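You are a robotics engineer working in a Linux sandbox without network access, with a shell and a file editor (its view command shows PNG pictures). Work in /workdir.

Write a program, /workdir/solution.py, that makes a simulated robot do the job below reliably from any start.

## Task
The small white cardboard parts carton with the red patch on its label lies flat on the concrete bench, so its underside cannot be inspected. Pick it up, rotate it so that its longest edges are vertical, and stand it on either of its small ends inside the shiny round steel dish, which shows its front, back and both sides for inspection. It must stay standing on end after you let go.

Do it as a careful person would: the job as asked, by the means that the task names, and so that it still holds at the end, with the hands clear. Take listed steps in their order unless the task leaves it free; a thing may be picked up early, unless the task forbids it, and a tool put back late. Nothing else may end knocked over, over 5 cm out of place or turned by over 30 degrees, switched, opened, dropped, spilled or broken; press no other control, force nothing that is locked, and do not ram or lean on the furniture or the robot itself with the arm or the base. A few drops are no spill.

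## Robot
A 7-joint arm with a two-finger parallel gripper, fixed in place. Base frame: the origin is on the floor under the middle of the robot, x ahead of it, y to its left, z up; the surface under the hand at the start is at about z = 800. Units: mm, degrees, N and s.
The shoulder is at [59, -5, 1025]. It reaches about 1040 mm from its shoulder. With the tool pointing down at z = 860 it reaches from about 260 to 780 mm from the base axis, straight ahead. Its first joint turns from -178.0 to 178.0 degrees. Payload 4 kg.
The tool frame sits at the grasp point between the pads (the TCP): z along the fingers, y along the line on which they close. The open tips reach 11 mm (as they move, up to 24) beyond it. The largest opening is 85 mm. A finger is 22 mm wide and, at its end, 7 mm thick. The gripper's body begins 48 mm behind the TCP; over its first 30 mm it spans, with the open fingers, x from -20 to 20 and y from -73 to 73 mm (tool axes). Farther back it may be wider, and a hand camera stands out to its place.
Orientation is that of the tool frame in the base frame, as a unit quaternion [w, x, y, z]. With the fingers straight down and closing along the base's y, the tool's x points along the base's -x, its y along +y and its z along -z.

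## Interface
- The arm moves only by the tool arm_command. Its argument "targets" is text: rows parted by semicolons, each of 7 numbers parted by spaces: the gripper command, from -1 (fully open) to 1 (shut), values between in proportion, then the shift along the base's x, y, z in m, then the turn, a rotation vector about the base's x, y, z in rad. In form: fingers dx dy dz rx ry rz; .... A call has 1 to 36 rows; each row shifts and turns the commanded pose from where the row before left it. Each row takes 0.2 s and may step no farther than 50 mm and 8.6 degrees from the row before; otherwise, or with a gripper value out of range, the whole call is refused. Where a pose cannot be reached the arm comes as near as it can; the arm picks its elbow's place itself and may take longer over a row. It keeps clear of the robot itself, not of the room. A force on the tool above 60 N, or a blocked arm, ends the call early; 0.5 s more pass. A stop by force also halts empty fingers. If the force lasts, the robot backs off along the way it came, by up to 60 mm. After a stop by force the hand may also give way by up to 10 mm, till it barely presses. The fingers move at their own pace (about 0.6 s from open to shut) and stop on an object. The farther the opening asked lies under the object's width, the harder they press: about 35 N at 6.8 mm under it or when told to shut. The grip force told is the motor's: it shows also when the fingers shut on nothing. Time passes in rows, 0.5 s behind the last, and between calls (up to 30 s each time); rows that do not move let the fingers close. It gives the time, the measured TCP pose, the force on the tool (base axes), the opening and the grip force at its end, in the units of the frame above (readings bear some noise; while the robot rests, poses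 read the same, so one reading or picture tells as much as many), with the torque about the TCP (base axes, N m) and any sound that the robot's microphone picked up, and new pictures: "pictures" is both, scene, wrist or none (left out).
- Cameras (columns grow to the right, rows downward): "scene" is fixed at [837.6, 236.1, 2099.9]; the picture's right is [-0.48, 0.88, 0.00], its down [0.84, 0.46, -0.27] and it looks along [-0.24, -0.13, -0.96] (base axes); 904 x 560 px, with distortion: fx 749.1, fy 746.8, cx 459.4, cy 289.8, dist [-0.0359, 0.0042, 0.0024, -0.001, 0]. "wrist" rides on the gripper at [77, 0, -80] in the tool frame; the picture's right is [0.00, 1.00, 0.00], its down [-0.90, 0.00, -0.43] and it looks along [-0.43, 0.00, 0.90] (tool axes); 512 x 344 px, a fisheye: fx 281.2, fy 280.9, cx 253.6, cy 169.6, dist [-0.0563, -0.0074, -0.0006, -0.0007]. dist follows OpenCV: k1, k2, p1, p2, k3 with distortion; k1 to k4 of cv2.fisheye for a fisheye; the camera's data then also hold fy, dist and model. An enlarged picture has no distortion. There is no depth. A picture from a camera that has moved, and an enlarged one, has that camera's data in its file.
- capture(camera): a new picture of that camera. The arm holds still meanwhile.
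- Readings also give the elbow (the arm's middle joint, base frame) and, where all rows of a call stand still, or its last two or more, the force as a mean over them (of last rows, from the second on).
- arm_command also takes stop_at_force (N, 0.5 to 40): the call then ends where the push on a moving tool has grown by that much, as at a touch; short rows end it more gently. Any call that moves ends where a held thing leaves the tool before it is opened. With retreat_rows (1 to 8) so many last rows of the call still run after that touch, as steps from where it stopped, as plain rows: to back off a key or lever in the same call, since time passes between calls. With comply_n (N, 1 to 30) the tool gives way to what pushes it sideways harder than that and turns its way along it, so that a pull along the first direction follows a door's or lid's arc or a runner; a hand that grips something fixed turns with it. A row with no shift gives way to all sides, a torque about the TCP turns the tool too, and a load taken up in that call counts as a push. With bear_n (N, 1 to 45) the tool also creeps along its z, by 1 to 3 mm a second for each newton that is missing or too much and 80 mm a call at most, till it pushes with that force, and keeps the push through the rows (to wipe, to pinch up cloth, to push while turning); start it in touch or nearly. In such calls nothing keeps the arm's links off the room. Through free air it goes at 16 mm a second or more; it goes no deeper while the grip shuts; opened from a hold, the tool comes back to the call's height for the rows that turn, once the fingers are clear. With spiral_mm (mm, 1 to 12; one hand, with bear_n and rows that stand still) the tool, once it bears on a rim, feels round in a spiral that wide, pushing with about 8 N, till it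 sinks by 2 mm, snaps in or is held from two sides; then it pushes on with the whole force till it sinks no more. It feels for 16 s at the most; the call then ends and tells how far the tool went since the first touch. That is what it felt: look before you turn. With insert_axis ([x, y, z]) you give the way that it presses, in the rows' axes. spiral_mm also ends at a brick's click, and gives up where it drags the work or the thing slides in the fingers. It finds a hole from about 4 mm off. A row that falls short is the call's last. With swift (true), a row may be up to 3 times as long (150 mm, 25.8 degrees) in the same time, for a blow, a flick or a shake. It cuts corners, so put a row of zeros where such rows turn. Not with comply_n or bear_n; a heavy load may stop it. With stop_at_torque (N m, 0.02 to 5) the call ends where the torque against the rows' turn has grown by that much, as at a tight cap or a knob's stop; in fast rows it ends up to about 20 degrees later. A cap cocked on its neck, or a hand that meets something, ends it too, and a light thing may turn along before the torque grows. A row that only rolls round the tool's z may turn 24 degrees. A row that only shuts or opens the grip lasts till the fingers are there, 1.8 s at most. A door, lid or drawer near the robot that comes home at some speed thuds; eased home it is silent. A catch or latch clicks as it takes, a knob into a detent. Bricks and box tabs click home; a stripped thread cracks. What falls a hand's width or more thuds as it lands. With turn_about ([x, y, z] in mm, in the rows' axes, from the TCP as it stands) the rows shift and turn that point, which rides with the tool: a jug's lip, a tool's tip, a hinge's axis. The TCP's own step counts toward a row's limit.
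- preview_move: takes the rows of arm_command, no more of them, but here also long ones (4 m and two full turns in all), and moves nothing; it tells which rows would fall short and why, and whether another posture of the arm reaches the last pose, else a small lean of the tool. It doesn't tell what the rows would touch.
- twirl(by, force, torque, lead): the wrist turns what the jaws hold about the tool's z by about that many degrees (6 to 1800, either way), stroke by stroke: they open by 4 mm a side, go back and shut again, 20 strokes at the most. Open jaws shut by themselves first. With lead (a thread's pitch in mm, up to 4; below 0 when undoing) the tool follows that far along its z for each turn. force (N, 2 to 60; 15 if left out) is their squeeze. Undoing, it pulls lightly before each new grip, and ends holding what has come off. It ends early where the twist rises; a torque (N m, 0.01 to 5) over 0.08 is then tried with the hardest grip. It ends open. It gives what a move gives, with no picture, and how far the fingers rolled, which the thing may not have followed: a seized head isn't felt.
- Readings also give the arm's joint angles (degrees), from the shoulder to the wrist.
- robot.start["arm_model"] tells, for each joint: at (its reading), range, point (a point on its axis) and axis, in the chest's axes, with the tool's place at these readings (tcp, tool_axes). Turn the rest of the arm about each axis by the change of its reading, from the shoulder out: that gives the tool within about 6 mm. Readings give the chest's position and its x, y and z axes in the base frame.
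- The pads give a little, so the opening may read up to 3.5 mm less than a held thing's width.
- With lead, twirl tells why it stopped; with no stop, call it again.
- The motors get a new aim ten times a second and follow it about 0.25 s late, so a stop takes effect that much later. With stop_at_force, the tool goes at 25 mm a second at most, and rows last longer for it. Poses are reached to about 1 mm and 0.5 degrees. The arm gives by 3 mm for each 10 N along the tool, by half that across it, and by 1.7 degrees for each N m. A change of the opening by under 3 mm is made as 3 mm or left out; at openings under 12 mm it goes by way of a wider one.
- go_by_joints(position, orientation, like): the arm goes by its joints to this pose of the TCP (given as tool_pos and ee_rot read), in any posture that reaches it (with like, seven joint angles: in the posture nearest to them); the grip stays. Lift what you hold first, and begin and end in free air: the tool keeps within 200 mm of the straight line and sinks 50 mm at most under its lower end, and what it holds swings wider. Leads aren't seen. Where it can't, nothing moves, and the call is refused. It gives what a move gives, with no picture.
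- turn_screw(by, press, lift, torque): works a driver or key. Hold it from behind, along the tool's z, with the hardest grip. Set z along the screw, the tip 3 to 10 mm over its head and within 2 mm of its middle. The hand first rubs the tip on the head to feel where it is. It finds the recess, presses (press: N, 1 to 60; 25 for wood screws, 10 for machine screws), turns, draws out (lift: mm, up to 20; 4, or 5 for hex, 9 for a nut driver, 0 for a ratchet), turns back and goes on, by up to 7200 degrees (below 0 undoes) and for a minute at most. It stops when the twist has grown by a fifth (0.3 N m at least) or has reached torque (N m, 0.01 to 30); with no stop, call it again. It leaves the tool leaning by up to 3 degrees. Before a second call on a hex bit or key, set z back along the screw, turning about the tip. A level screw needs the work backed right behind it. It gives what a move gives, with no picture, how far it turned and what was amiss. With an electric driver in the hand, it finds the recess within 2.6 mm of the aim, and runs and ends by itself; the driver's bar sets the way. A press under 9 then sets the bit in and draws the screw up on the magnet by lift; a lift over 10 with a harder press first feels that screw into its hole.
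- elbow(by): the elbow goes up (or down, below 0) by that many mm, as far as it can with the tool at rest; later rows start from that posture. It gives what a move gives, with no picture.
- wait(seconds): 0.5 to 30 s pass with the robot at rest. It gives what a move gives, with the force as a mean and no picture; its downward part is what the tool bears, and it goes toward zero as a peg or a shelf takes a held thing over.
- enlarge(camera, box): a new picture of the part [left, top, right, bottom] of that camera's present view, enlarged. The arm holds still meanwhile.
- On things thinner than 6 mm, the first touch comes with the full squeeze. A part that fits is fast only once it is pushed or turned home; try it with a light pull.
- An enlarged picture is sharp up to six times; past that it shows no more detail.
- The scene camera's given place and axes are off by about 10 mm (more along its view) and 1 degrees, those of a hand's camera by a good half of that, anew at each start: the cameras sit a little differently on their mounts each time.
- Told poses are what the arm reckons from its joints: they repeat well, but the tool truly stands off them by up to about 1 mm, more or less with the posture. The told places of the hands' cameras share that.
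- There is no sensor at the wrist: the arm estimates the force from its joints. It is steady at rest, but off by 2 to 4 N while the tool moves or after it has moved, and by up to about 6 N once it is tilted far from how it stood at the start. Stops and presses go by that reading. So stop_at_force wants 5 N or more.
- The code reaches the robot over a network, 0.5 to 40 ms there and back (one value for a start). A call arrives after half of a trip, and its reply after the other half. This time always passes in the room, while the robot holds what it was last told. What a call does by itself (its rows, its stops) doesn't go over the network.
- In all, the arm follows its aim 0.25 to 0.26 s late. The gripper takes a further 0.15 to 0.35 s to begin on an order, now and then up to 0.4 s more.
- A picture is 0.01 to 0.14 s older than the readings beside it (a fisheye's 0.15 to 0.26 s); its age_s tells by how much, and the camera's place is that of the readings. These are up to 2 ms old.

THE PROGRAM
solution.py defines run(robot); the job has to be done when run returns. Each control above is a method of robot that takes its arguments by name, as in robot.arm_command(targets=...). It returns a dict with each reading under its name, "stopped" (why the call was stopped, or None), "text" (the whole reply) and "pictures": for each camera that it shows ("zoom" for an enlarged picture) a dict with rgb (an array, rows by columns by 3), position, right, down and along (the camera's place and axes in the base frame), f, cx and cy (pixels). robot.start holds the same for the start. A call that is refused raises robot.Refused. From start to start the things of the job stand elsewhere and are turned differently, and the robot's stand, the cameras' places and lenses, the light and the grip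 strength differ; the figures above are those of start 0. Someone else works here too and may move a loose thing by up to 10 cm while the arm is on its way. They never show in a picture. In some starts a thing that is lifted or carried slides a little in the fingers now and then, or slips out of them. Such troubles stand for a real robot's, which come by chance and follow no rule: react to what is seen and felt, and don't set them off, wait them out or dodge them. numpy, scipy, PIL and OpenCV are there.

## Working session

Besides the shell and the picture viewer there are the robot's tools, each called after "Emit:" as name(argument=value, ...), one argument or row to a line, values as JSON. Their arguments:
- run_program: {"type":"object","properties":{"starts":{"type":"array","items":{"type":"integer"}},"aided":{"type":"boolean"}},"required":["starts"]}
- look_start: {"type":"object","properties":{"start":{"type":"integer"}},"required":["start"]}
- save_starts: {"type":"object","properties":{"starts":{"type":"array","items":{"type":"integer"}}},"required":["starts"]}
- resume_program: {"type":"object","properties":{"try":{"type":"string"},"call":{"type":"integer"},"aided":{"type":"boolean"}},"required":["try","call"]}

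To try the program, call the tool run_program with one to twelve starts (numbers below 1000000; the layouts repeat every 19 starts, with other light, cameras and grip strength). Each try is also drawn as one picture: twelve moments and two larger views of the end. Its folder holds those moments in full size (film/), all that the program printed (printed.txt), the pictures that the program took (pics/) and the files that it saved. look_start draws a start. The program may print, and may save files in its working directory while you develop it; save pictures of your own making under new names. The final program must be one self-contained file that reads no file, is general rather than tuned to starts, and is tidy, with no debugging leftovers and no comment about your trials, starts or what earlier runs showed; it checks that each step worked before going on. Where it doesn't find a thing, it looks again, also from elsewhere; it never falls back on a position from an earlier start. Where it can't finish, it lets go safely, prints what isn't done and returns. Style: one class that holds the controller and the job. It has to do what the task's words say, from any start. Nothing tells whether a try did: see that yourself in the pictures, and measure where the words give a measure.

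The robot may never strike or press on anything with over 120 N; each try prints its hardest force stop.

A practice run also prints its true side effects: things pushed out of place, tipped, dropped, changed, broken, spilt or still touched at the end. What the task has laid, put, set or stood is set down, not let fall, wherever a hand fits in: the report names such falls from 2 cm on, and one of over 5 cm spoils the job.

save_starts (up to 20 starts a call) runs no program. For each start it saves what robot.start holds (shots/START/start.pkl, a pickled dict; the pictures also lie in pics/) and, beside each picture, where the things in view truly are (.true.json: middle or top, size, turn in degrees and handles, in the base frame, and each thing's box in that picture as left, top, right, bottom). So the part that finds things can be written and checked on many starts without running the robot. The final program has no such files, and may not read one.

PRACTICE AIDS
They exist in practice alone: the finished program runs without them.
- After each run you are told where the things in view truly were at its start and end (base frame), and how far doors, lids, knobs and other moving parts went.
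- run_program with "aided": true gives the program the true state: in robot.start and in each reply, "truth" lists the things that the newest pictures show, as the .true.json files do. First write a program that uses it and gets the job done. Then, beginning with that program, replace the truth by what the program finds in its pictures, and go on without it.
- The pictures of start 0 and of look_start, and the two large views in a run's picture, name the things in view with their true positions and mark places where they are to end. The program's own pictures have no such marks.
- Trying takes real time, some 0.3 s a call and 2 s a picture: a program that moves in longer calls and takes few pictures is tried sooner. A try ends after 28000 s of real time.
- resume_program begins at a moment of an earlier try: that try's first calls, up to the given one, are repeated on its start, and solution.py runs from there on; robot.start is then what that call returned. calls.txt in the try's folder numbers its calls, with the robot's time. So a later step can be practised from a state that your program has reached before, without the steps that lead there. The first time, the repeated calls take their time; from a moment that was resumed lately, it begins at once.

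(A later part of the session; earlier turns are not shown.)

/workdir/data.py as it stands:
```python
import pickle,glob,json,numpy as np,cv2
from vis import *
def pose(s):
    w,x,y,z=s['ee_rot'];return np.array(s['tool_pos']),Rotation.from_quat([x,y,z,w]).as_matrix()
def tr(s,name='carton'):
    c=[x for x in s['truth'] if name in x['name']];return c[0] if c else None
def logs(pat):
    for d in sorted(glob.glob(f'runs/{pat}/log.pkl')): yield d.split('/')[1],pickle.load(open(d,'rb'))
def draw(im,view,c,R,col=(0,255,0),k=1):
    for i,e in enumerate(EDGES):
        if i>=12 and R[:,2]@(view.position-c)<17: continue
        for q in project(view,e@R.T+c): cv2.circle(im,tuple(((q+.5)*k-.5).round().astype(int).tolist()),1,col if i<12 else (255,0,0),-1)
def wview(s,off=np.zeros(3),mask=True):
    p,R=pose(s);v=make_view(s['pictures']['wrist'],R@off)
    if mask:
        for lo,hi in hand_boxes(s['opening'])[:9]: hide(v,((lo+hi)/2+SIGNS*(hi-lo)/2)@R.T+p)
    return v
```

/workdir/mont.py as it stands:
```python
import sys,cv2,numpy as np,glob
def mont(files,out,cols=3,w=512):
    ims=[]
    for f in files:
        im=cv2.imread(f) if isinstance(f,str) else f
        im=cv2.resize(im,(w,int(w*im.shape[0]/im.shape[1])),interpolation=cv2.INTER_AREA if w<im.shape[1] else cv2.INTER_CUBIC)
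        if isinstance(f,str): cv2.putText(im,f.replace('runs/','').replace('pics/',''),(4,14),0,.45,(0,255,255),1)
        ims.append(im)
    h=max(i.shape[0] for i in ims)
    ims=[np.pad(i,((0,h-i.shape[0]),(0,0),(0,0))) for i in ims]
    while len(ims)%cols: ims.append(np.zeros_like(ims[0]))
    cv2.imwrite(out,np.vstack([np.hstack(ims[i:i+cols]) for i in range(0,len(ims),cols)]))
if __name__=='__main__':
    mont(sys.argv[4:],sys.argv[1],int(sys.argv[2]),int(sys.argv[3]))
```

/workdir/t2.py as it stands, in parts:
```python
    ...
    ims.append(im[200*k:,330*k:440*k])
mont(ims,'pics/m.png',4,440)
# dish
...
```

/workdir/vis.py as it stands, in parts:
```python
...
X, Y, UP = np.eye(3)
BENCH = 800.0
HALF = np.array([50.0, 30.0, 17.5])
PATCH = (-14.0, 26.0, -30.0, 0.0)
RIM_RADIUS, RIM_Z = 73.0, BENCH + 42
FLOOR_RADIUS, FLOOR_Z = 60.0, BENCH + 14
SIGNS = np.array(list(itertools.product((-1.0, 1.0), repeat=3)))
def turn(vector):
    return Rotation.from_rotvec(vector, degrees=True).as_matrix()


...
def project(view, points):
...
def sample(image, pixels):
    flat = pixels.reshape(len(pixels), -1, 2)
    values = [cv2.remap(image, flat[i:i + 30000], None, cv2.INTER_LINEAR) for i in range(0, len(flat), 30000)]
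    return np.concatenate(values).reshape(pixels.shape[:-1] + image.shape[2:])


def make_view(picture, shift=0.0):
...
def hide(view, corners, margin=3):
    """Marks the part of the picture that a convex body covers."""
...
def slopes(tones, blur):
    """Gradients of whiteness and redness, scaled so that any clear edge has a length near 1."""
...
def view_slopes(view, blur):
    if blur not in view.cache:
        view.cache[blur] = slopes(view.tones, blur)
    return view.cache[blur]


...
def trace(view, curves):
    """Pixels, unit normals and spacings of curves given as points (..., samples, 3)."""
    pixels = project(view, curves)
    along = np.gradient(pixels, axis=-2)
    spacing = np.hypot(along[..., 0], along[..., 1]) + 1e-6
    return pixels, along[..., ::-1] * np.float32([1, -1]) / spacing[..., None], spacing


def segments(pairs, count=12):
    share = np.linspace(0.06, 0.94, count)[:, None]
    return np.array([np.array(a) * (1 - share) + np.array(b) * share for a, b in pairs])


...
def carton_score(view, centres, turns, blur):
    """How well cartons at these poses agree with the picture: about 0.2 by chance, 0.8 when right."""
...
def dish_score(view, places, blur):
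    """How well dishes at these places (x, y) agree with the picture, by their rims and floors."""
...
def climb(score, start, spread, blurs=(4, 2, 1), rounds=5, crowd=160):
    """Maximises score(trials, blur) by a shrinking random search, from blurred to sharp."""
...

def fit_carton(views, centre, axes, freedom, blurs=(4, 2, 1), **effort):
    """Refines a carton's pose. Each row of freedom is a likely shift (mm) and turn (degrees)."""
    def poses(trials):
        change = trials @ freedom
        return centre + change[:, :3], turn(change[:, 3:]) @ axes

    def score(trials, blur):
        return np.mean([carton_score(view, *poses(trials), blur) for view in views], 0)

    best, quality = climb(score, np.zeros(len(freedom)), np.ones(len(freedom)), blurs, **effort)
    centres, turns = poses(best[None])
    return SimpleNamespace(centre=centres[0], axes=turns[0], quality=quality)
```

```bash
cd /workdir; cp vis.py vis_old.py; python - <<'E'
s=open('vis.py').read()
i=s.index('def fit_carton')
s=s[:i]+'''def fit_carton(views, centre, axes, freedom, support=None, **effort):
    """Refines a carton's pose. Each row of freedom is a likely shift (mm) and turn (degrees).

    With a support height, the carton's lowest corner is kept on it.
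    """
    def poses(trials):
        change = trials @ freedom
        centres, turns = centre + change[:, :3], turn(change[:, 3:]) @ axes
        if support is not None:
            centres[:, 2] = support + np.abs(turns[:, 2]) @ HALF
        return centres, turns

    def score(trials, blur):
        agreement = np.mean([carton_score(view, *poses(trials), blur) for view in views], 0)
        return agreement - 0.002 * np.sum(trials ** 2, 1)

    best, quality = climb(score, np.zeros(len(freedom)), np.ones(len(freedom)), **effort)
    centres, turns = poses(best[None])
    return SimpleNamespace(centre=centres[0], axes=turns[0], quality=quality)


def square_grid(middle, span, step):
    offsets = np.arange(-span, span + 1, step)
    return np.dstack(np.meshgrid(offsets, offsets)) + middle[:2]


def in_work_area(places):
    distance = np.hypot(places[..., 0], places[..., 1])
    return (distance > 380) & (distance < 1100)


def face_pattern(half, yaw, labelled, step):
    """The gradients that an upturned white face gives when seen from straight above."""
    x, y = np.moveaxis(square_grid(np.zeros(2), 66, step) @ turn(yaw * UP)[:2, :2], -1, 0)

    def inside(x0, x1, y0, y1):
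        return np.clip(np.minimum.reduce([x - x0, x1 - x, y - y0, y1 - y]) / step + 0.5, 0, 1)

    patch = inside(*PATCH) * labelled
    face = inside(-half[0], half[0], -half[1], half[1])
    pattern = slopes(np.dstack([face - 0.5 * patch, patch]).astype(np.float32), 1)
    return pattern / np.sum(pattern ** 2)


def carton_guesses(view, middle, span, step=3):
    """Poses at which the picture shows the outline of a face that the carton may turn upward."""
    grid = square_grid(middle, span, step)
    for rest, labelled in zip(RESTS, (True, False, False, False)):
        half = np.abs(rest) @ HALF
        pixels = project(view, np.insert(grid, 2, BENCH + 2 * half[2], axis=2))
        field = slopes(sample(view.tones, pixels), 1) * sample(view.clear, pixels)[..., None]
        field = np.pad(field, ((66 // step,) * 2,) * 2 + ((0, 0),))
        yaws = np.arange(0, 360 if labelled else 180, 7.5)
        match = np.array([cv2.matchTemplate(field, face_pattern(half, yaw, labelled, step), cv2.TM_CCORR)
                          for yaw in yaws])
        best = match.max(0) * in_work_area(grid)
        for _ in range(2):
            row, column = np.unravel_index(best.argmax(), best.shape)
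            yield np.append(grid[row, column], BENCH + half[2]), turn(yaws[match[:, row, column].argmax()] * UP) @ rest, best[row,column]
            best[np.linalg.norm(grid - grid[row, column], axis=2) < 30] = 0


def find_dish(view, middle, span):
    grid = square_grid(middle, span, 5)
    places = grid[in_work_area(grid)]
    scores = np.concatenate([dish_score(view, part, 2) for part in np.array_split(places, len(places) // 2000 + 1)])
    place, quality = climb(lambda trials, blur: dish_score(view, trials, blur), places[scores.argmax()], (3, 3),
                           blurs=(2, 1), crowd=60)
    return SimpleNamespace(centre=np.append(place, FLOOR_Z), quality=quality)


RESTS = [np.eye(3), turn(180 * X), turn(90 * X), turn(90 * Y)]
FLIPS = np.array([np.eye(3), turn(180 * X), turn(180 * Y), turn(180 * UP)])
SLIDE = np.array([[5.0, 0, 0, 0, 0, 0], [0, 5, 0, 0, 0, 0], [0, 0, 0, 0, 0, 4]])


def pad_edges():
    """Edges of the open finger pads in the tool frame, each with the dark pad on the same side."""
    edges = np.array([[(7.7, 42.4, 10.6), (-6.7, 42.4, 10.6)],
                      [(-9.7, 42.4, 6.6), (-9.7, 42.4, -21.4)],
                      [(9.7, 45.1, -21.4), (9.7, 45.1, 9.6)]])
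    return segments(np.vstack([edges, edges[:, ::-1] * [1, -1, 1]]))


def camera_shift(sights):
    """How far the hand camera sits off its told place (tool frame), judged by the open pads."""
    edges = pad_edges()

    def score(shifts, blur):
        total = 0
        for view, position, axes in sights:
            pixels, normals, _ = trace(view, (edges - shifts[:, None, None]) @ axes.T + position)
            total -= np.sum(sample(view_slopes(view, blur), pixels)[..., :2] * normals, -1).mean((1, 2))
        return total / len(sights)

    shifts = np.array(list(itertools.product(range(-14, 15, 2), range(-18, 19, 2), range(-21, 22, 3))), float)
    return climb(score, shifts[score(shifts, 2).argmax()], (1.5, 1.5, 2), blurs=(2, 1))
'''
open('vis.py','w').write(s)
E
cat > t4.py <<'E'
from data import *
import time
cal=pickle.load(open('calib.pkl','rb'));out={}
for name,L in logs('00[45]*'):
    S=dict(L)
    if 'hover' not in S: continue
    r=[];t0=time.time()
    for keys in (['start'],['hover'],['start','hover']):
        b,q=camera_shift([(wview(S[k],mask=False),*pose(S[k])) for k in keys]);r.append(f'{b.round(1)} {q:.2f}')
    out[name]=b
    print(name,*r,'|',cal[name][:3].round(1) if name in cal else '',round(time.time()-t0,1))
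    e=[]
    for k in ('hover','low','at'):
        if k not in S or not tr(S[k]): continue
        t=tr(S[k]);v=wview(S[k],b);c=np.array(t['centre'])
        f=max((fit_carton([v],c,turn(UP*(t['yaw']+y)),SLIDE,BENCH) for y in(0,180)),key=lambda f:f.quality)
        yaw=np.degrees(np.arctan2(f.axes[1,0],f.axes[0,0]))
        e.append(f"{k} {(f.centre-c)[:2].round(1)} {(yaw-t['yaw']+180)%360-180:.1f} q{f.quality:.2f}")
    print('     ',*e)
pickle.dump(out,open('shift.pkl','wb'))
E
python t4.py
```

```text
004_start1 [ 3.3 -2.5  5.5] 0.74 [ 4.7 -1.9  5.6] 0.88 [ 3.8 -2.3  5.4] 0.65 | [ 3.7 -3.9  3.8] 0.3
      hover [-0.3  1.8] -0.8 q0.50 low [0.8 0.5] -1.4 q0.54 at [ 0.6 -0.1] -0.7 q0.53
004_start10 [-6.1  1.4 15.9] 0.66 [-5.3  1.3 16.1] 0.89 [-5.7  1.3 16. ] 0.73 | [-5.6  2.  15.3] 0.2
      hover [2.1 0.2] -0.8 q0.71 low [1.2 0.4] -0.6 q0.75 at [1.3 0.4] -0.8 q0.64
004_start11 [-14.2  -2.5  19.4] 0.51 [-8.6  1.9 12.5] 0.89 [-8.9  1.5 12.6] 0.69 | [-7.2  1.8 13.8] 0.2
      hover [-0.5 -0.3] -0.3 q0.75 low [-0.6 -0.2] -0.7 q0.76 at [-0.5 -1.4] -0.7 q0.63
004_start12 [ 4.5  1.4 -2.5] 0.76 [ 4.9  2.3 -2.3] 0.81 [ 4.6  1.8 -2.6] 0.64 | [ 5.4  1.5 -2.3] 0.2
      hover [0.8 2.5] 0.6 q0.74 low [-0.  2.] 0.4 q0.60 at [-0.1  1.2] 0.8 q0.68
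004_start3 [ 2.1 -4.1 -4.5] 0.86 [ 0.9 -3.2 -5.3] 0.84 [ 1.  -3.4 -4.6] 0.69 | [ 2.9 -4.  -4.3] 0.2
      hover [-1.1  1.8] -0.4 q0.76 low [-0.6  0.9] -0.4 q0.74 at [-0.9 -0.2] -0.1 q0.61
004_start4 [-1.1 -1.1  5.7] 0.83 [-2.3 -1.2  5.3] 0.87 [-1.8 -1.2  5.4] 0.75 | [-1.6 -0.1  5.5] 0.2
      hover [ 1.8 -0.3] 0.0 q0.71 low [0.9 0.3] -0.5 q0.74 at [0.  0.2] -0.5 q0.66
004_start5 [0.4 8.3 0.3] 0.83 [1.4 7.9 0.4] 0.85 [0.8 8.1 0.4] 0.77 | [ 0.7  6.9 -1. ] 0.2
      hover [0.1 0.5] 0.2 q0.67 low [ 0.6 -0.5] -0.1 q0.61 at [ 0.5 -0.8] 0.0 q0.63
004_start6 [-9.8 -4.2 10.9] 0.49 [-5.2  0.5  3.9] 0.76 [-4.1 -0.4  3.2] 0.50 | [-3.8 -0.9  4.2] 0.2
      hover [0.8 0. ] -0.9 q0.74 low [0.3 0. ] -0.9 q0.73 at [-0.3  0.5] -0.9 q0.61
004_start7 [-0.8 -8.9  0.9] 0.75 [ -0.8 -10.4   1.3] 0.85 [-0.8 -9.2  3. ] 0.50 | [  1.6 -12.2   1.8] 0.2
      hover [ 1.1 -0.5] -0.4 q0.76 low [ 1.  -1.1] -0.2 q0.66 at [ 0.1 -2.5] 0.2 q0.47
004_start8 [ 5.9  9.2 -7.6] 0.81 [ 6.4  8.6 -7.5] 0.87 [ 6.1  9.  -7.5] 0.75 | [ 5.5  7.5 -9.3] 0.2
      hover [-1.1  0.4] 0.1 q0.78 low [-0.4 -0.3] 0.4 q0.76 at [ 0.6 -0.7] 0.2 q0.63
004_start9 [ 9.5 -2.4 -4.8] 0.85 [ 8.6 -1.4 -4.9] 0.88 [ 8.4 -1.6 -4.8] 0.65 | [ 7.5 -0.8 -7.4] 0.2
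      hover [-0.5  0. ] -0.0 q0.78 low [ 0.7 -1. ] 0.0 q0.59 at [ 1.5 -0.6] 0.1 q0.60
005_start20 [0.4 2.2 3.5] 0.84 [-0.4  3.9  3.1] 0.87 [-1.1  3.5  2.9] 0.47 |  0.2
      hover [1.3 0.7] -0.7 q0.76 low [0.3 0.5] -0.6 q0.77
005_start21 [ 2.6 -2.8 -8.8] 0.67 [ 1.9 -3.1 -9.3] 0.81 [ 2.3 -2.9 -9.1] 0.71 |  0.2
      hover [1.1 3.2] 0.4 q0.71 low [1.1 1. ] 0.3 q0.69
005_start22 [-1.4  1.4 -3.1] 0.84 [-1.6  2.3 -3.8] 0.85 [-1.4  1.9 -3.9] 0.66 |  0.2
      hover [-0.4  0.6] -0.3 q0.76 low [-0.7  0.7] -0.8 q0.76
005_start24 [  5.4  -3.  -12.5] 0.83 [  4.7  -1.8 -12.7] 0.88 [  4.5  -2.2 -13. ] 0.59 |  0.2
      hover [2.2 2.3] -0.5 q0.65 low [1.3 0.7] 0.0 q0.72
005_start25 [-1.8  1.9 -8.1] 0.80 [-1.1  2.7 -7.8] 0.78 [-1.7  2.2 -7.9] 0.68 |  0.2
      hover [ 2.2 -1.6] -0.8 q0.63 low [ 1.  -0.2] -0.6 q0.66
005_start26 [-2.3  1.7  5.1] 0.80 [-4.1  1.3  4.6] 0.83 [-2.5  1.7  4.9] 0.68 |  0.2
      hover [3.1 3.2] 0.1 q0.72 low [1.9 1.5] -1.5 q0.47
005_start27 [-2.4  1.1  9.3] 0.85 [-2.7  2.3  8.9] 0.88 [-3.   1.9  9. ] 0.59 |  0.2
      hover [1.  1.4] 0.5 q0.75 low [0.2 0.9] 0.1 q0.72
005_start28 [-2.8 -3.5  5. ] 0.77 [-2.2 -1.8  5.4] 0.75 [-0.5 -2.1  6.7] 0.42 |  0.2
      hover [ 2.5 -0.1] 0.8 q0.66 low [2.2 0.9] 0.4 q0.61
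005_start29 [-0.9  3.2 11.9] 0.80 [-2.2  3.3 10.9] 0.86 [-1.6  3.4 11.4] 0.70 |  0.2
      hover [0.5 0.6] -0.0 q0.77 low [0.5 0.9] 0.5 q0.77
005_start30 [11.8  3.4  1.1] 0.87 [10.6  2.8  1.2] 0.90 [11.1  3.1  1.1] 0.77 |  0.2
      hover [-0.4  1.1] -0.2 q0.72 low [0.2 1.2] -0.1 q0.74
005_start33 [ 1.7  2.9 -5.5] 0.90 [ 1.9  2.1 -5.8] 0.89 [ 1.8  2.6 -5.7] 0.77 |  0.2
      hover [-0.4  0.4] 0.1 q0.77 low [-0.5  0.9] -0.1 q0.79
005_start34 [ 2.8  3.9 -3.2] 0.77 [ 3.3  4.3 -2.7] 0.82 [ 3.   4.1 -2.9] 0.76 |  0.2
      hover [-2.5 -0.8] 0.8 q0.72 low [-0.8 -0.3] 0.7 q0.72
```

```bash
cd /workdir; cat > t5.py <<'E'
from data import *
import time,sys
def shots():
    for i in sorted(int(d.split('/')[1]) for d in glob.glob('shots/*')):
        s=pickle.load(open(f'shots/{i}/start.pkl','rb'));s['truth']=json.load(open(f'shots/{i}/pics/000_scene.true.json'))['things'];yield i,s
def search(v,mid,span,dish=None):
    out=[]
    for c,A,m in carton_guesses(v,mid,span):
        sup=FLOOR_Z if dish is not None and np.linalg.norm((c-dish)[:2])<RIM_RADIUS else BENCH
        f=fit_carton([v],c,A,SLIDE,sup,blurs=(2,1),crowd=60,rounds=4)
        sc=carton_score(v,np.tile(f.centre,(4,1)),f.axes@FLIPS,1);f.axes=f.axes@FLIPS[sc.argmax()];f.quality=sc.max();f.m=m
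        out.append(f)
    return out
if __name__=='__main__':
  for i,s in shots():
    v=make_view(s['pictures']['scene']);t0=time.time()
    o=search(v,np.array([700,0]),480);t1=time.time();c=np.array(tr(s)['centre']);d=np.array(tr(s,'parts dish')['top'])
    o.sort(key=lambda f:-f.quality);b=o[0];w=[f for f in o if np.linalg.norm((f.centre-b.centre)[:2])>60]
    D=find_dish(v,np.array([700,0]),480);t2=time.time()
    v.clear[:]=v.clear;hide(v,d+SIGNS*[110,110,40]);D2=find_dish(v,np.array([700,0]),480)
    print(i,(b.centre-c).round(),'q%.2f m%.2f 2nd %.2f far %.2f'%(b.quality,b.m,o[1].quality,w[0].quality if w else 0),'| dish',(D.centre-d)[:2].round(),'%.2f other %.2f'%(D.quality,D2.quality),D2.centre[:2].round(),'t %.1f %.1f'%(t1-t0,t2-t1))
E
python t5.py
```

```text
0 [ 12. -11.   0.] q0.74 m0.86 2nd 0.72 far 0.25 | dish [15. -7.] 0.79 other 0.31 [1003.  116.] t 2.4 0.3
1 [ 2. -9.  0.] q0.65 m0.83 2nd 0.62 far 0.38 | dish [-4. -8.] 0.73 other 0.33 [878. 193.] t 2.4 0.3
2 [7. 8. 0.] q0.71 m0.81 2nd 0.69 far 0.21 | dish [10.  9.] 0.78 other 0.34 [261. 372.] t 2.5 0.3
3 [21. 19.  0.] q0.72 m0.87 2nd 0.70 far 0.39 | dish [17. 18.] 0.80 other 0.41 [ 356. -430.] t 2.5 0.3
4 [-21. -12.   0.] q0.69 m0.80 2nd 0.65 far 0.33 | dish [-27.  -7.] 0.81 other 0.33 [1046. -188.] t 2.5 0.3
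5 [8. 3. 0.] q0.66 m0.72 2nd 0.65 far 0.37 | dish [7. 9.] 0.81 other 0.42 [379. 395.] t 2.4 0.3
6 [7. 3. 0.] q0.72 m0.82 2nd 0.69 far 0.35 | dish [7. 4.] 0.68 other 0.33 [ 221. -331.] t 2.3 0.3
7 [ -8. -13.   0.] q0.73 m0.87 2nd 0.73 far 0.30 | dish [-12. -13.] 0.65 other 0.29 [565. 316.] t 2.4 0.3
8 [ 9. 25.  0.] q0.66 m0.77 2nd 0.63 far 0.30 | dish [ 8. 31.] 0.77 other 0.32 [ 758. -188.] t 2.3 0.3
9 [12.  2.  0.] q0.72 m0.83 2nd 0.70 far 0.26 | dish [13.  4.] 0.74 other 0.39 [ 541. -351.] t 2.3 0.3
10 [ 9. -2.  0.] q0.77 m0.89 2nd 0.77 far 0.32 | dish [11.  1.] 0.78 other 0.29 [677.  72.] t 2.3 0.3
11 [17. -8.  0.] q0.65 m0.87 2nd 0.64 far 0.36 | dish [ 22. -10.] 0.67 other 0.33 [ 352. -440.] t 2.4 0.3
12 [-3. -9.  0.] q0.75 m0.81 2nd 0.74 far 0.28 | dish [-2. -7.] 0.71 other 0.27 [726. 154.] t 2.5 0.3
13 [ 9. -8.  0.] q0.76 m0.69 2nd 0.76 far 0.31 | dish [ 9. -7.] 0.61 other 0.31 [801. 325.] t 2.5 0.3
14 [10. 14.  0.] q0.74 m0.76 2nd 0.72 far 0.36 | dish [ 5. 13.] 0.77 other 0.33 [ 953. -303.] t 2.5 0.3
15 [-16.  12.   0.] q0.72 m0.80 2nd 0.70 far 0.25 | dish [-20.   7.] 0.77 other 0.39 [439. 260.] t 2.5 0.3
16 [-1.  0.  0.] q0.71 m0.88 2nd 0.66 far 0.26 | dish [5. 1.] 0.53 other 0.30 [505. 269.] t 2.5 0.3
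17 [  1. -16.   0.] q0.77 m0.82 2nd 0.76 far 0.33 | dish [  3. -12.] 0.82 other 0.31 [ 320. -310.] t 2.5 0.3
18 [-8. -1.  0.] q0.70 m0.80 2nd 0.68 far 0.37 | dish [-9. -1.] 0.71 other 0.35 [611. 137.] t 2.5 0.3
100 [-19.   2.   0.] q0.68 m0.76 2nd 0.37 far 0.37 | dish [-18.   5.] 0.80 other 0.33 [1031. -163.] t 2.5 0.3
101 [6. 4. 0.] q0.61 m0.79 2nd 0.58 far 0.34 | dish [ 1. 14.] 0.85 other 0.31 [ 828. -113.] t 2.6 0.3
102 [-28. -30.   0.] q0.77 m0.69 2nd 0.41 far 0.28 | dish [-22. -27.] 0.81 other 0.29 [543. 297.] t 2.6 0.3
103 [ 28. -13.   0.] q0.64 m0.77 2nd 0.63 far 0.36 | dish [ 28. -15.] 0.68 other 0.31 [398. -68.] t 2.5 0.3
104 [-12. -17.   0.] q0.73 m0.88 2nd 0.70 far 0.27 | dish [-11. -17.] 0.70 other 0.29 [370. 463.] t 2.6 0.3
105 [-8.  1.  0.] q0.70 m0.75 2nd 0.68 far 0.33 | dish [-2.  4.] 0.79 other 0.31 [645.  63.] t 2.6 0.3
106 [17.  3.  0.] q0.76 m0.78 2nd 0.74 far 0.32 | dish [16.  4.] 0.73 other 0.32 [944. 163.] t 2.6 0.3
107 [2. 7. 0.] q0.65 m0.71 2nd 0.63 far 0.35 | dish [ 3. 12.] 0.82 other 0.27 [897. 133.] t 2.7 0.3
108 [7. 2. 0.] q0.77 m0.78 2nd 0.77 far 0.30 | dish [9. 1.] 0.72 other 0.31 [794. 332.] t 2.5 0.3
109 [ 2. -8.  0.] q0.76 m0.85 2nd 0.75 far 0.26 | dish [ 0. -1.] 0.73 other 0.30 [ 977. -181.] t 2.5 0.3
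110 [-19. -17.   0.] q0.75 m0.74 2nd 0.73 far 0.33 | dish [-21. -18.] 0.77 other 0.41 [447. 209.] t 2.5 0.3
111 [21. -0.  0.] q0.68 m0.86 2nd 0.62 far 0.27 | dish [30. -7.] 0.61 other 0.37 [519. 259.] t 2.5 0.3
112 [-16.  14.   0.] q0.72 m0.83 2nd 0.71 far 0.32 | dish [-15.  16.] 0.70 other 0.40 [312. 241.] t 2.5 0.3
113 [-9. -4.  0.] q0.74 m0.77 2nd 0.72 far 0.38 | dish [-7. -2.] 0.73 other 0.38 [608. 132.] t 2.4 0.3
114 [-0.  3.  0.] q0.66 m0.88 2nd 0.64 far 0.36 | dish [ 3. 10.] 0.77 other 0.37 [1088. -109.] t 2.4 0.3
115 [-18.   3.   0.] q0.70 m0.83 2nd 0.68 far 0.27 | dish [-20.   9.] 0.80 other 0.36 [1021.  -63.] t 2.4 0.3
116 [1. 1. 0.] q0.74 m0.86 2nd 0.72 far 0.27 | dish [-2.  0.] 0.70 other 0.33 [ 819. -110.] t 2.4 0.3
117 [7. 6. 0.] q0.73 m0.91 2nd 0.73 far 0.21 | dish [7. 9.] 0.69 other 0.32 [681.  15.] t 2.5 0.3
118 [-22. -29.   0.] q0.75 m0.84 2nd 0.73 far 0.28 | dish [-25. -28.] 0.69 other 0.27 [ 327. -231.] t 2.5 0.3
119 [ 24. -15.   0.] q0.66 m0.87 2nd 0.62 far 0.25 | dish [21. -7.] 0.76 other 0.35 [1069. -186.] t 2.5 0.3
120 [10. -6.  0.] q0.77 m0.67 2nd 0.77 far 0.40 | dish [12. -6.] 0.73 other 0.42 [ 296. -335.] t 2.5 0.3
121 [ 5. -4.  0.] q0.79 m0.81 2nd 0.78 far 0.28 | dish [ 7. -3.] 0.66 other 0.30 [575. 335.] t 2.5 0.3
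122 [-4. -7.  0.] q0.68 m0.66 2nd 0.37 far 0.35 | dish [-7. -7.] 0.76 other 0.31 [1098. -128.] t 2.4 0.3
123 [-16.  -4.   0.] q0.78 m0.83 2nd 0.78 far 0.28 | dish [-21.  -4.] 0.69 other 0.31 [ 519. -323.] t 2.4 0.3
124 [-25.   4.   0.] q0.80 m0.91 2nd 0.78 far 0.42 | dish [-27.   5.] 0.73 other 0.41 [241. 420.] t 2.4 0.3
125 [-4. -7.  0.] q0.73 m0.69 2nd 0.36 far 0.36 | dish [-3. -3.] 0.78 other 0.29 [892. 164.] t 2.4 0.3
126 [ -0. -29.   0.] q0.62 m0.75 2nd 0.58 far 0.31 | dish [  5. -31.] 0.65 other 0.32 [904. 105.] t 2.4 0.3
127 [1. 3. 0.] q0.72 m0.75 2nd 0.71 far 0.31 | dish [  3. -11.] 0.64 other 0.34 [789. 333.] t 2.4 0.3
128 [10. -7.  0.] q0.75 m0.79 2nd 0.73 far 0.30 | dish [ 5. -8.] 0.67 other 0.31 [ 966. -455.] t 2.3 0.3
129 [22. -3.  0.] q0.75 m0.81 2nd 0.73 far 0.32 | dish [18. -3.] 0.75 other 0.36 [487. 218.] t 2.4 0.3
130 [1. 9. 0.] q0.73 m0.76 2nd 0.72 far 0.38 | dish [ 1. 11.] 0.72 other 0.31 [510. 277.] t 2.3 0.3
131 [ -1. -13.   0.] q0.83 m0.84 2nd 0.80 far 0.23 | dish [  1. -12.] 0.68 other 0.25 [663.  81.] t 2.3 0.3
132 [ -5. -11.   0.] q0.73 m0.85 2nd 0.71 far 0.25 | dish [-3. -6.] 0.73 other 0.31 [611. 123.] t 2.3 0.3
133 [-9. 13.  0.] q0.64 m0.90 2nd 0.63 far 0.30 | dish [-10.  15.] 0.74 other 0.32 [1083. -109.] t 2.4 0.3
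134 [  6. -10.   0.] q0.67 m0.80 2nd 0.67 far 0.25 | dish [  7. -11.] 0.60 other 0.30 [671. 195.] t 2.4 0.3
135 [-2.  6.  0.] q0.71 m0.84 2nd 0.70 far 0.30 | dish [-5.  6.] 0.76 other 0.30 [1088. -115.] t 2.4 0.3
136 [25. -2.  0.] q0.73 m0.89 2nd 0.71 far 0.27 | dish [25. -8.] 0.63 other 0.33 [690.   4.] t 2.4 0.3
137 [-6. -6.  0.] q0.66 m0.81 2nd 0.63 far 0.31 | dish [-10.   3.] 0.86 other 0.36 [330. 182.] t 2.5 0.3
138 [-16. -11.   0.] q0.66 m0.79 2nd 0.63 far 0.36 | dish [-6. -6.] 0.80 other 0.28 [936. 404.] t 2.4 0.3
139 [-10.  14.   0.] q0.78 m0.71 2nd 0.77 far 0.34 | dish [-3. 17.] 0.70 other 0.48 [877. 187.] t 2.4 0.3
```

```bash
cd /workdir; cat > t6.py <<'E'
from t5 import *
from mont import mont
SH=pickle.load(open('shift.pkl','rb'));ims=[]
for name,L in logs('00[45]*'):
    S=dict(L)
    if name not in SH: continue
    d=np.array(tr(S['start'],'parts dish')['top']);line=[]
    for k in ('hover','low','at','end','v0','v1','v2','park'):
        if k not in S or not tr(S[k]): continue
        s=S[k];t=tr(s);c=np.array(t['centre'])
        v=make_view(s['pictures']['scene']) if k=='park' else wview(s,SH[name])
        o=search(v,c+[20,30,0],160,d);o.sort(key=lambda f:-f.quality);b=o[0]
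        e=np.linalg.norm(b.centre-c);bad=[f.quality for f in o if np.linalg.norm(f.centre-c)>(40 if k=='park' else 10)]
        line.append(f"{k}:{e:.0f} {b.quality:.2f}/{max(bad+[0]):.2f}"+('!!' if e>(40 if k=='park' else 7) else ''))
        if e>(40 if k=='park' else 7) or b.quality<.5:
            im=s['pictures']['scene' if k=='park' else 'wrist']['rgb'][...,::-1].copy();draw(im,v,b.centre,b.axes);cv2.putText(im,name+k,(4,16),0,.6,(0,255,255),2);ims.append(im)
    print(name[4:],*line)
    line=[]
    for k in ('lifted','mid','near','over','end','v0','v1','v2'):
        if k not in S or 'wrist' not in S[k]['pictures']: continue
        s=S[k];v=wview(s,SH[name]);p,R=pose(s)
        if k in('lifted','mid','near','over'):
            A=R@turn(Y*-45);hide(v,p+11.3*R[:,2]+(SIGNS*HALF)@A.T)
        D=find_dish(v,d+[12,22,0],150);line.append(f"{k}:{np.linalg.norm(D.centre-d):.0f} {D.quality:.2f}")
    print('      dish',*line)
mont(ims,'pics/m.png',4,448)
E
python t6.py
```

```text
start1 hover:1 0.50/0.18 low:1 0.54/0.23 at:1 0.53/0.22 end:47 0.43/0.43!!
      dish lifted:7 0.80 mid:4 0.65 near:1 0.76 over:3 0.75 end:2 0.54
start10 hover:1 0.74/0.42 low:1 0.82/0.36 at:1 0.64/0.30
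      dish lifted:2 0.83 mid:52 0.45
start11 hover:1 0.75/0.48 low:1 0.78/0.36 at:2 0.63/0.30 end:204 0.24/0.24!!
      dish lifted:187 0.00 mid:172 0.17 near:1 0.72 over:2 0.66 end:3 0.44
start12 hover:3 0.74/0.30 low:2 0.63/0.27 at:1 0.68/0.25 end:171 0.26/0.26!!
      dish lifted:7 0.84 mid:5 0.75 near:2 0.67 over:3 0.72 end:162 0.36
start3 hover:3 0.76/0.42 low:1 0.79/0.71 at:1 0.61/0.37
      dish lifted:213 0.14
start4 hover:2 0.71/0.32 low:1 0.77/0.24 at:1 0.65/0.26
      dish lifted:213 0.25 mid:20 0.46
start5 hover:1 0.71/0.38 low:1 0.67/0.44 at:1 0.63/0.27 end:117 0.38/0.38!!
      dish lifted:4 0.83 mid:3 0.54 near:2 0.62 over:2 0.71 end:3 0.44
start6 hover:1 0.75/0.44 low:1 0.78/0.57 at:1 0.66/0.30 end:103 0.34/0.34!!
      dish lifted:84 0.42 mid:3 0.49 near:2 0.73 over:0 0.73 end:2 0.47
start7 hover:2 0.77/0.46 low:2 0.69/0.54 at:3 0.54/0.30 end:100 0.42/0.42!!
      dish lifted:171 0.32 mid:26 0.27 near:3 0.68 over:2 0.73 end:3 0.44
start8 hover:2 0.83/0.46 low:1 0.84/0.57 at:1 0.68/0.21 end:109 0.31/0.31!!
      dish lifted:6 0.57 mid:233 0.43 near:2 0.66 over:1 0.75 end:2 0.51
start9 hover:1 0.83/0.43 low:1 0.59/0.25 at:2 0.60/0.40
      dish lifted:2 0.75
start20 hover:1 0.78/0.45 low:1 0.84/0.67 v0:1 0.86/0.35 v1:2 0.64/0.41 v2:0 0.61/0.38 park:16 0.70/0.33
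      dish v0:4 0.63 v1:5 0.63 v2:1 0.59
start21 hover:3 0.71/0.44 low:1 0.70/0.52 v0:4 0.68/0.47 v1:4 0.68/0.46 v2:5 0.70/0.44 park:18 0.75/0.41
      dish v0:7 0.66 v1:6 0.69 v2:6 0.68
start22 hover:1 0.76/0.44 low:1 0.79/0.63 v0:1 0.86/0.38 v1:1 0.73/0.34 v2:1 0.74/0.42 park:7 0.72/0.31
      dish v0:4 0.66 v1:4 0.59 v2:4 0.68
start24 hover:3 0.68/0.34 low:1 0.78/0.41 v0:3 0.57/0.32 v1:5 0.60/0.28 v2:2 0.69/0.34 park:8 0.74/0.34
      dish v0:9 0.73 v1:81 0.27 v2:8 0.81
start25 hover:4 0.66/0.40 low:1 0.75/0.70 v0:4 0.70/0.37 v1:5 0.67/0.36 v2:3 0.67/0.33 park:11 0.61/0.43
      dish v0:1 0.69 v1:6 0.53 v2:3 0.76
start26 hover:4 0.72/0.46 low:2 0.47/0.29 v0:4 0.55/0.36 v1:5 0.55/0.42 v2:5 0.46/0.38 park:15 0.62/0.27
      dish v0:7 0.61 v1:2 0.61 v2:8 0.56
start27 hover:1 0.79/0.43 low:1 0.76/0.48 v0:1 0.60/0.28 v1:131 0.26/0.26!! v2:1 0.62/0.35 park:12 0.69/0.36
      dish v0:5 0.63 v1:2 0.61 v2:5 0.55
start28 hover:2 0.72/0.42 low:2 0.61/0.32 v0:3 0.69/0.48 v1:3 0.67/0.34 v2:4 0.67/0.36 park:6 0.69/0.40
      dish v0:8 0.60 v1:6 0.58 v2:7 0.77
start29 hover:1 0.85/0.38 low:1 0.85/0.53 v0:120 0.30/0.30!! v1:2 0.53/0.22 v2:2 0.58/0.31 park:32 0.56/0.32
      dish v0:5 0.70 v1:4 0.65 v2:6 0.57
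start30 hover:2 0.73/0.45 low:1 0.77/0.69 v0:3 0.67/0.28 v1:3 0.65/0.30 v2:4 0.60/0.29 park:14 0.80/0.47
      dish v0:4 0.70 v1:5 0.70 v2:6 0.72
start33 hover:1 0.77/0.44 low:1 0.84/0.74 v0:7 0.56/0.53!! v1:7 0.51/0.31 v2:7 0.59/0.34 park:12 0.53/0.27
      dish v0:4 0.64 v1:5 0.76 v2:5 0.59
start34 hover:3 0.72/0.46 low:1 0.77/0.28 v0:2 0.69/0.36 v1:3 0.72/0.37 v2:2 0.62/0.32 park:11 0.72/0.35
      dish v0:7 0.76 v1:4 0.75 v2:9 0.85
```

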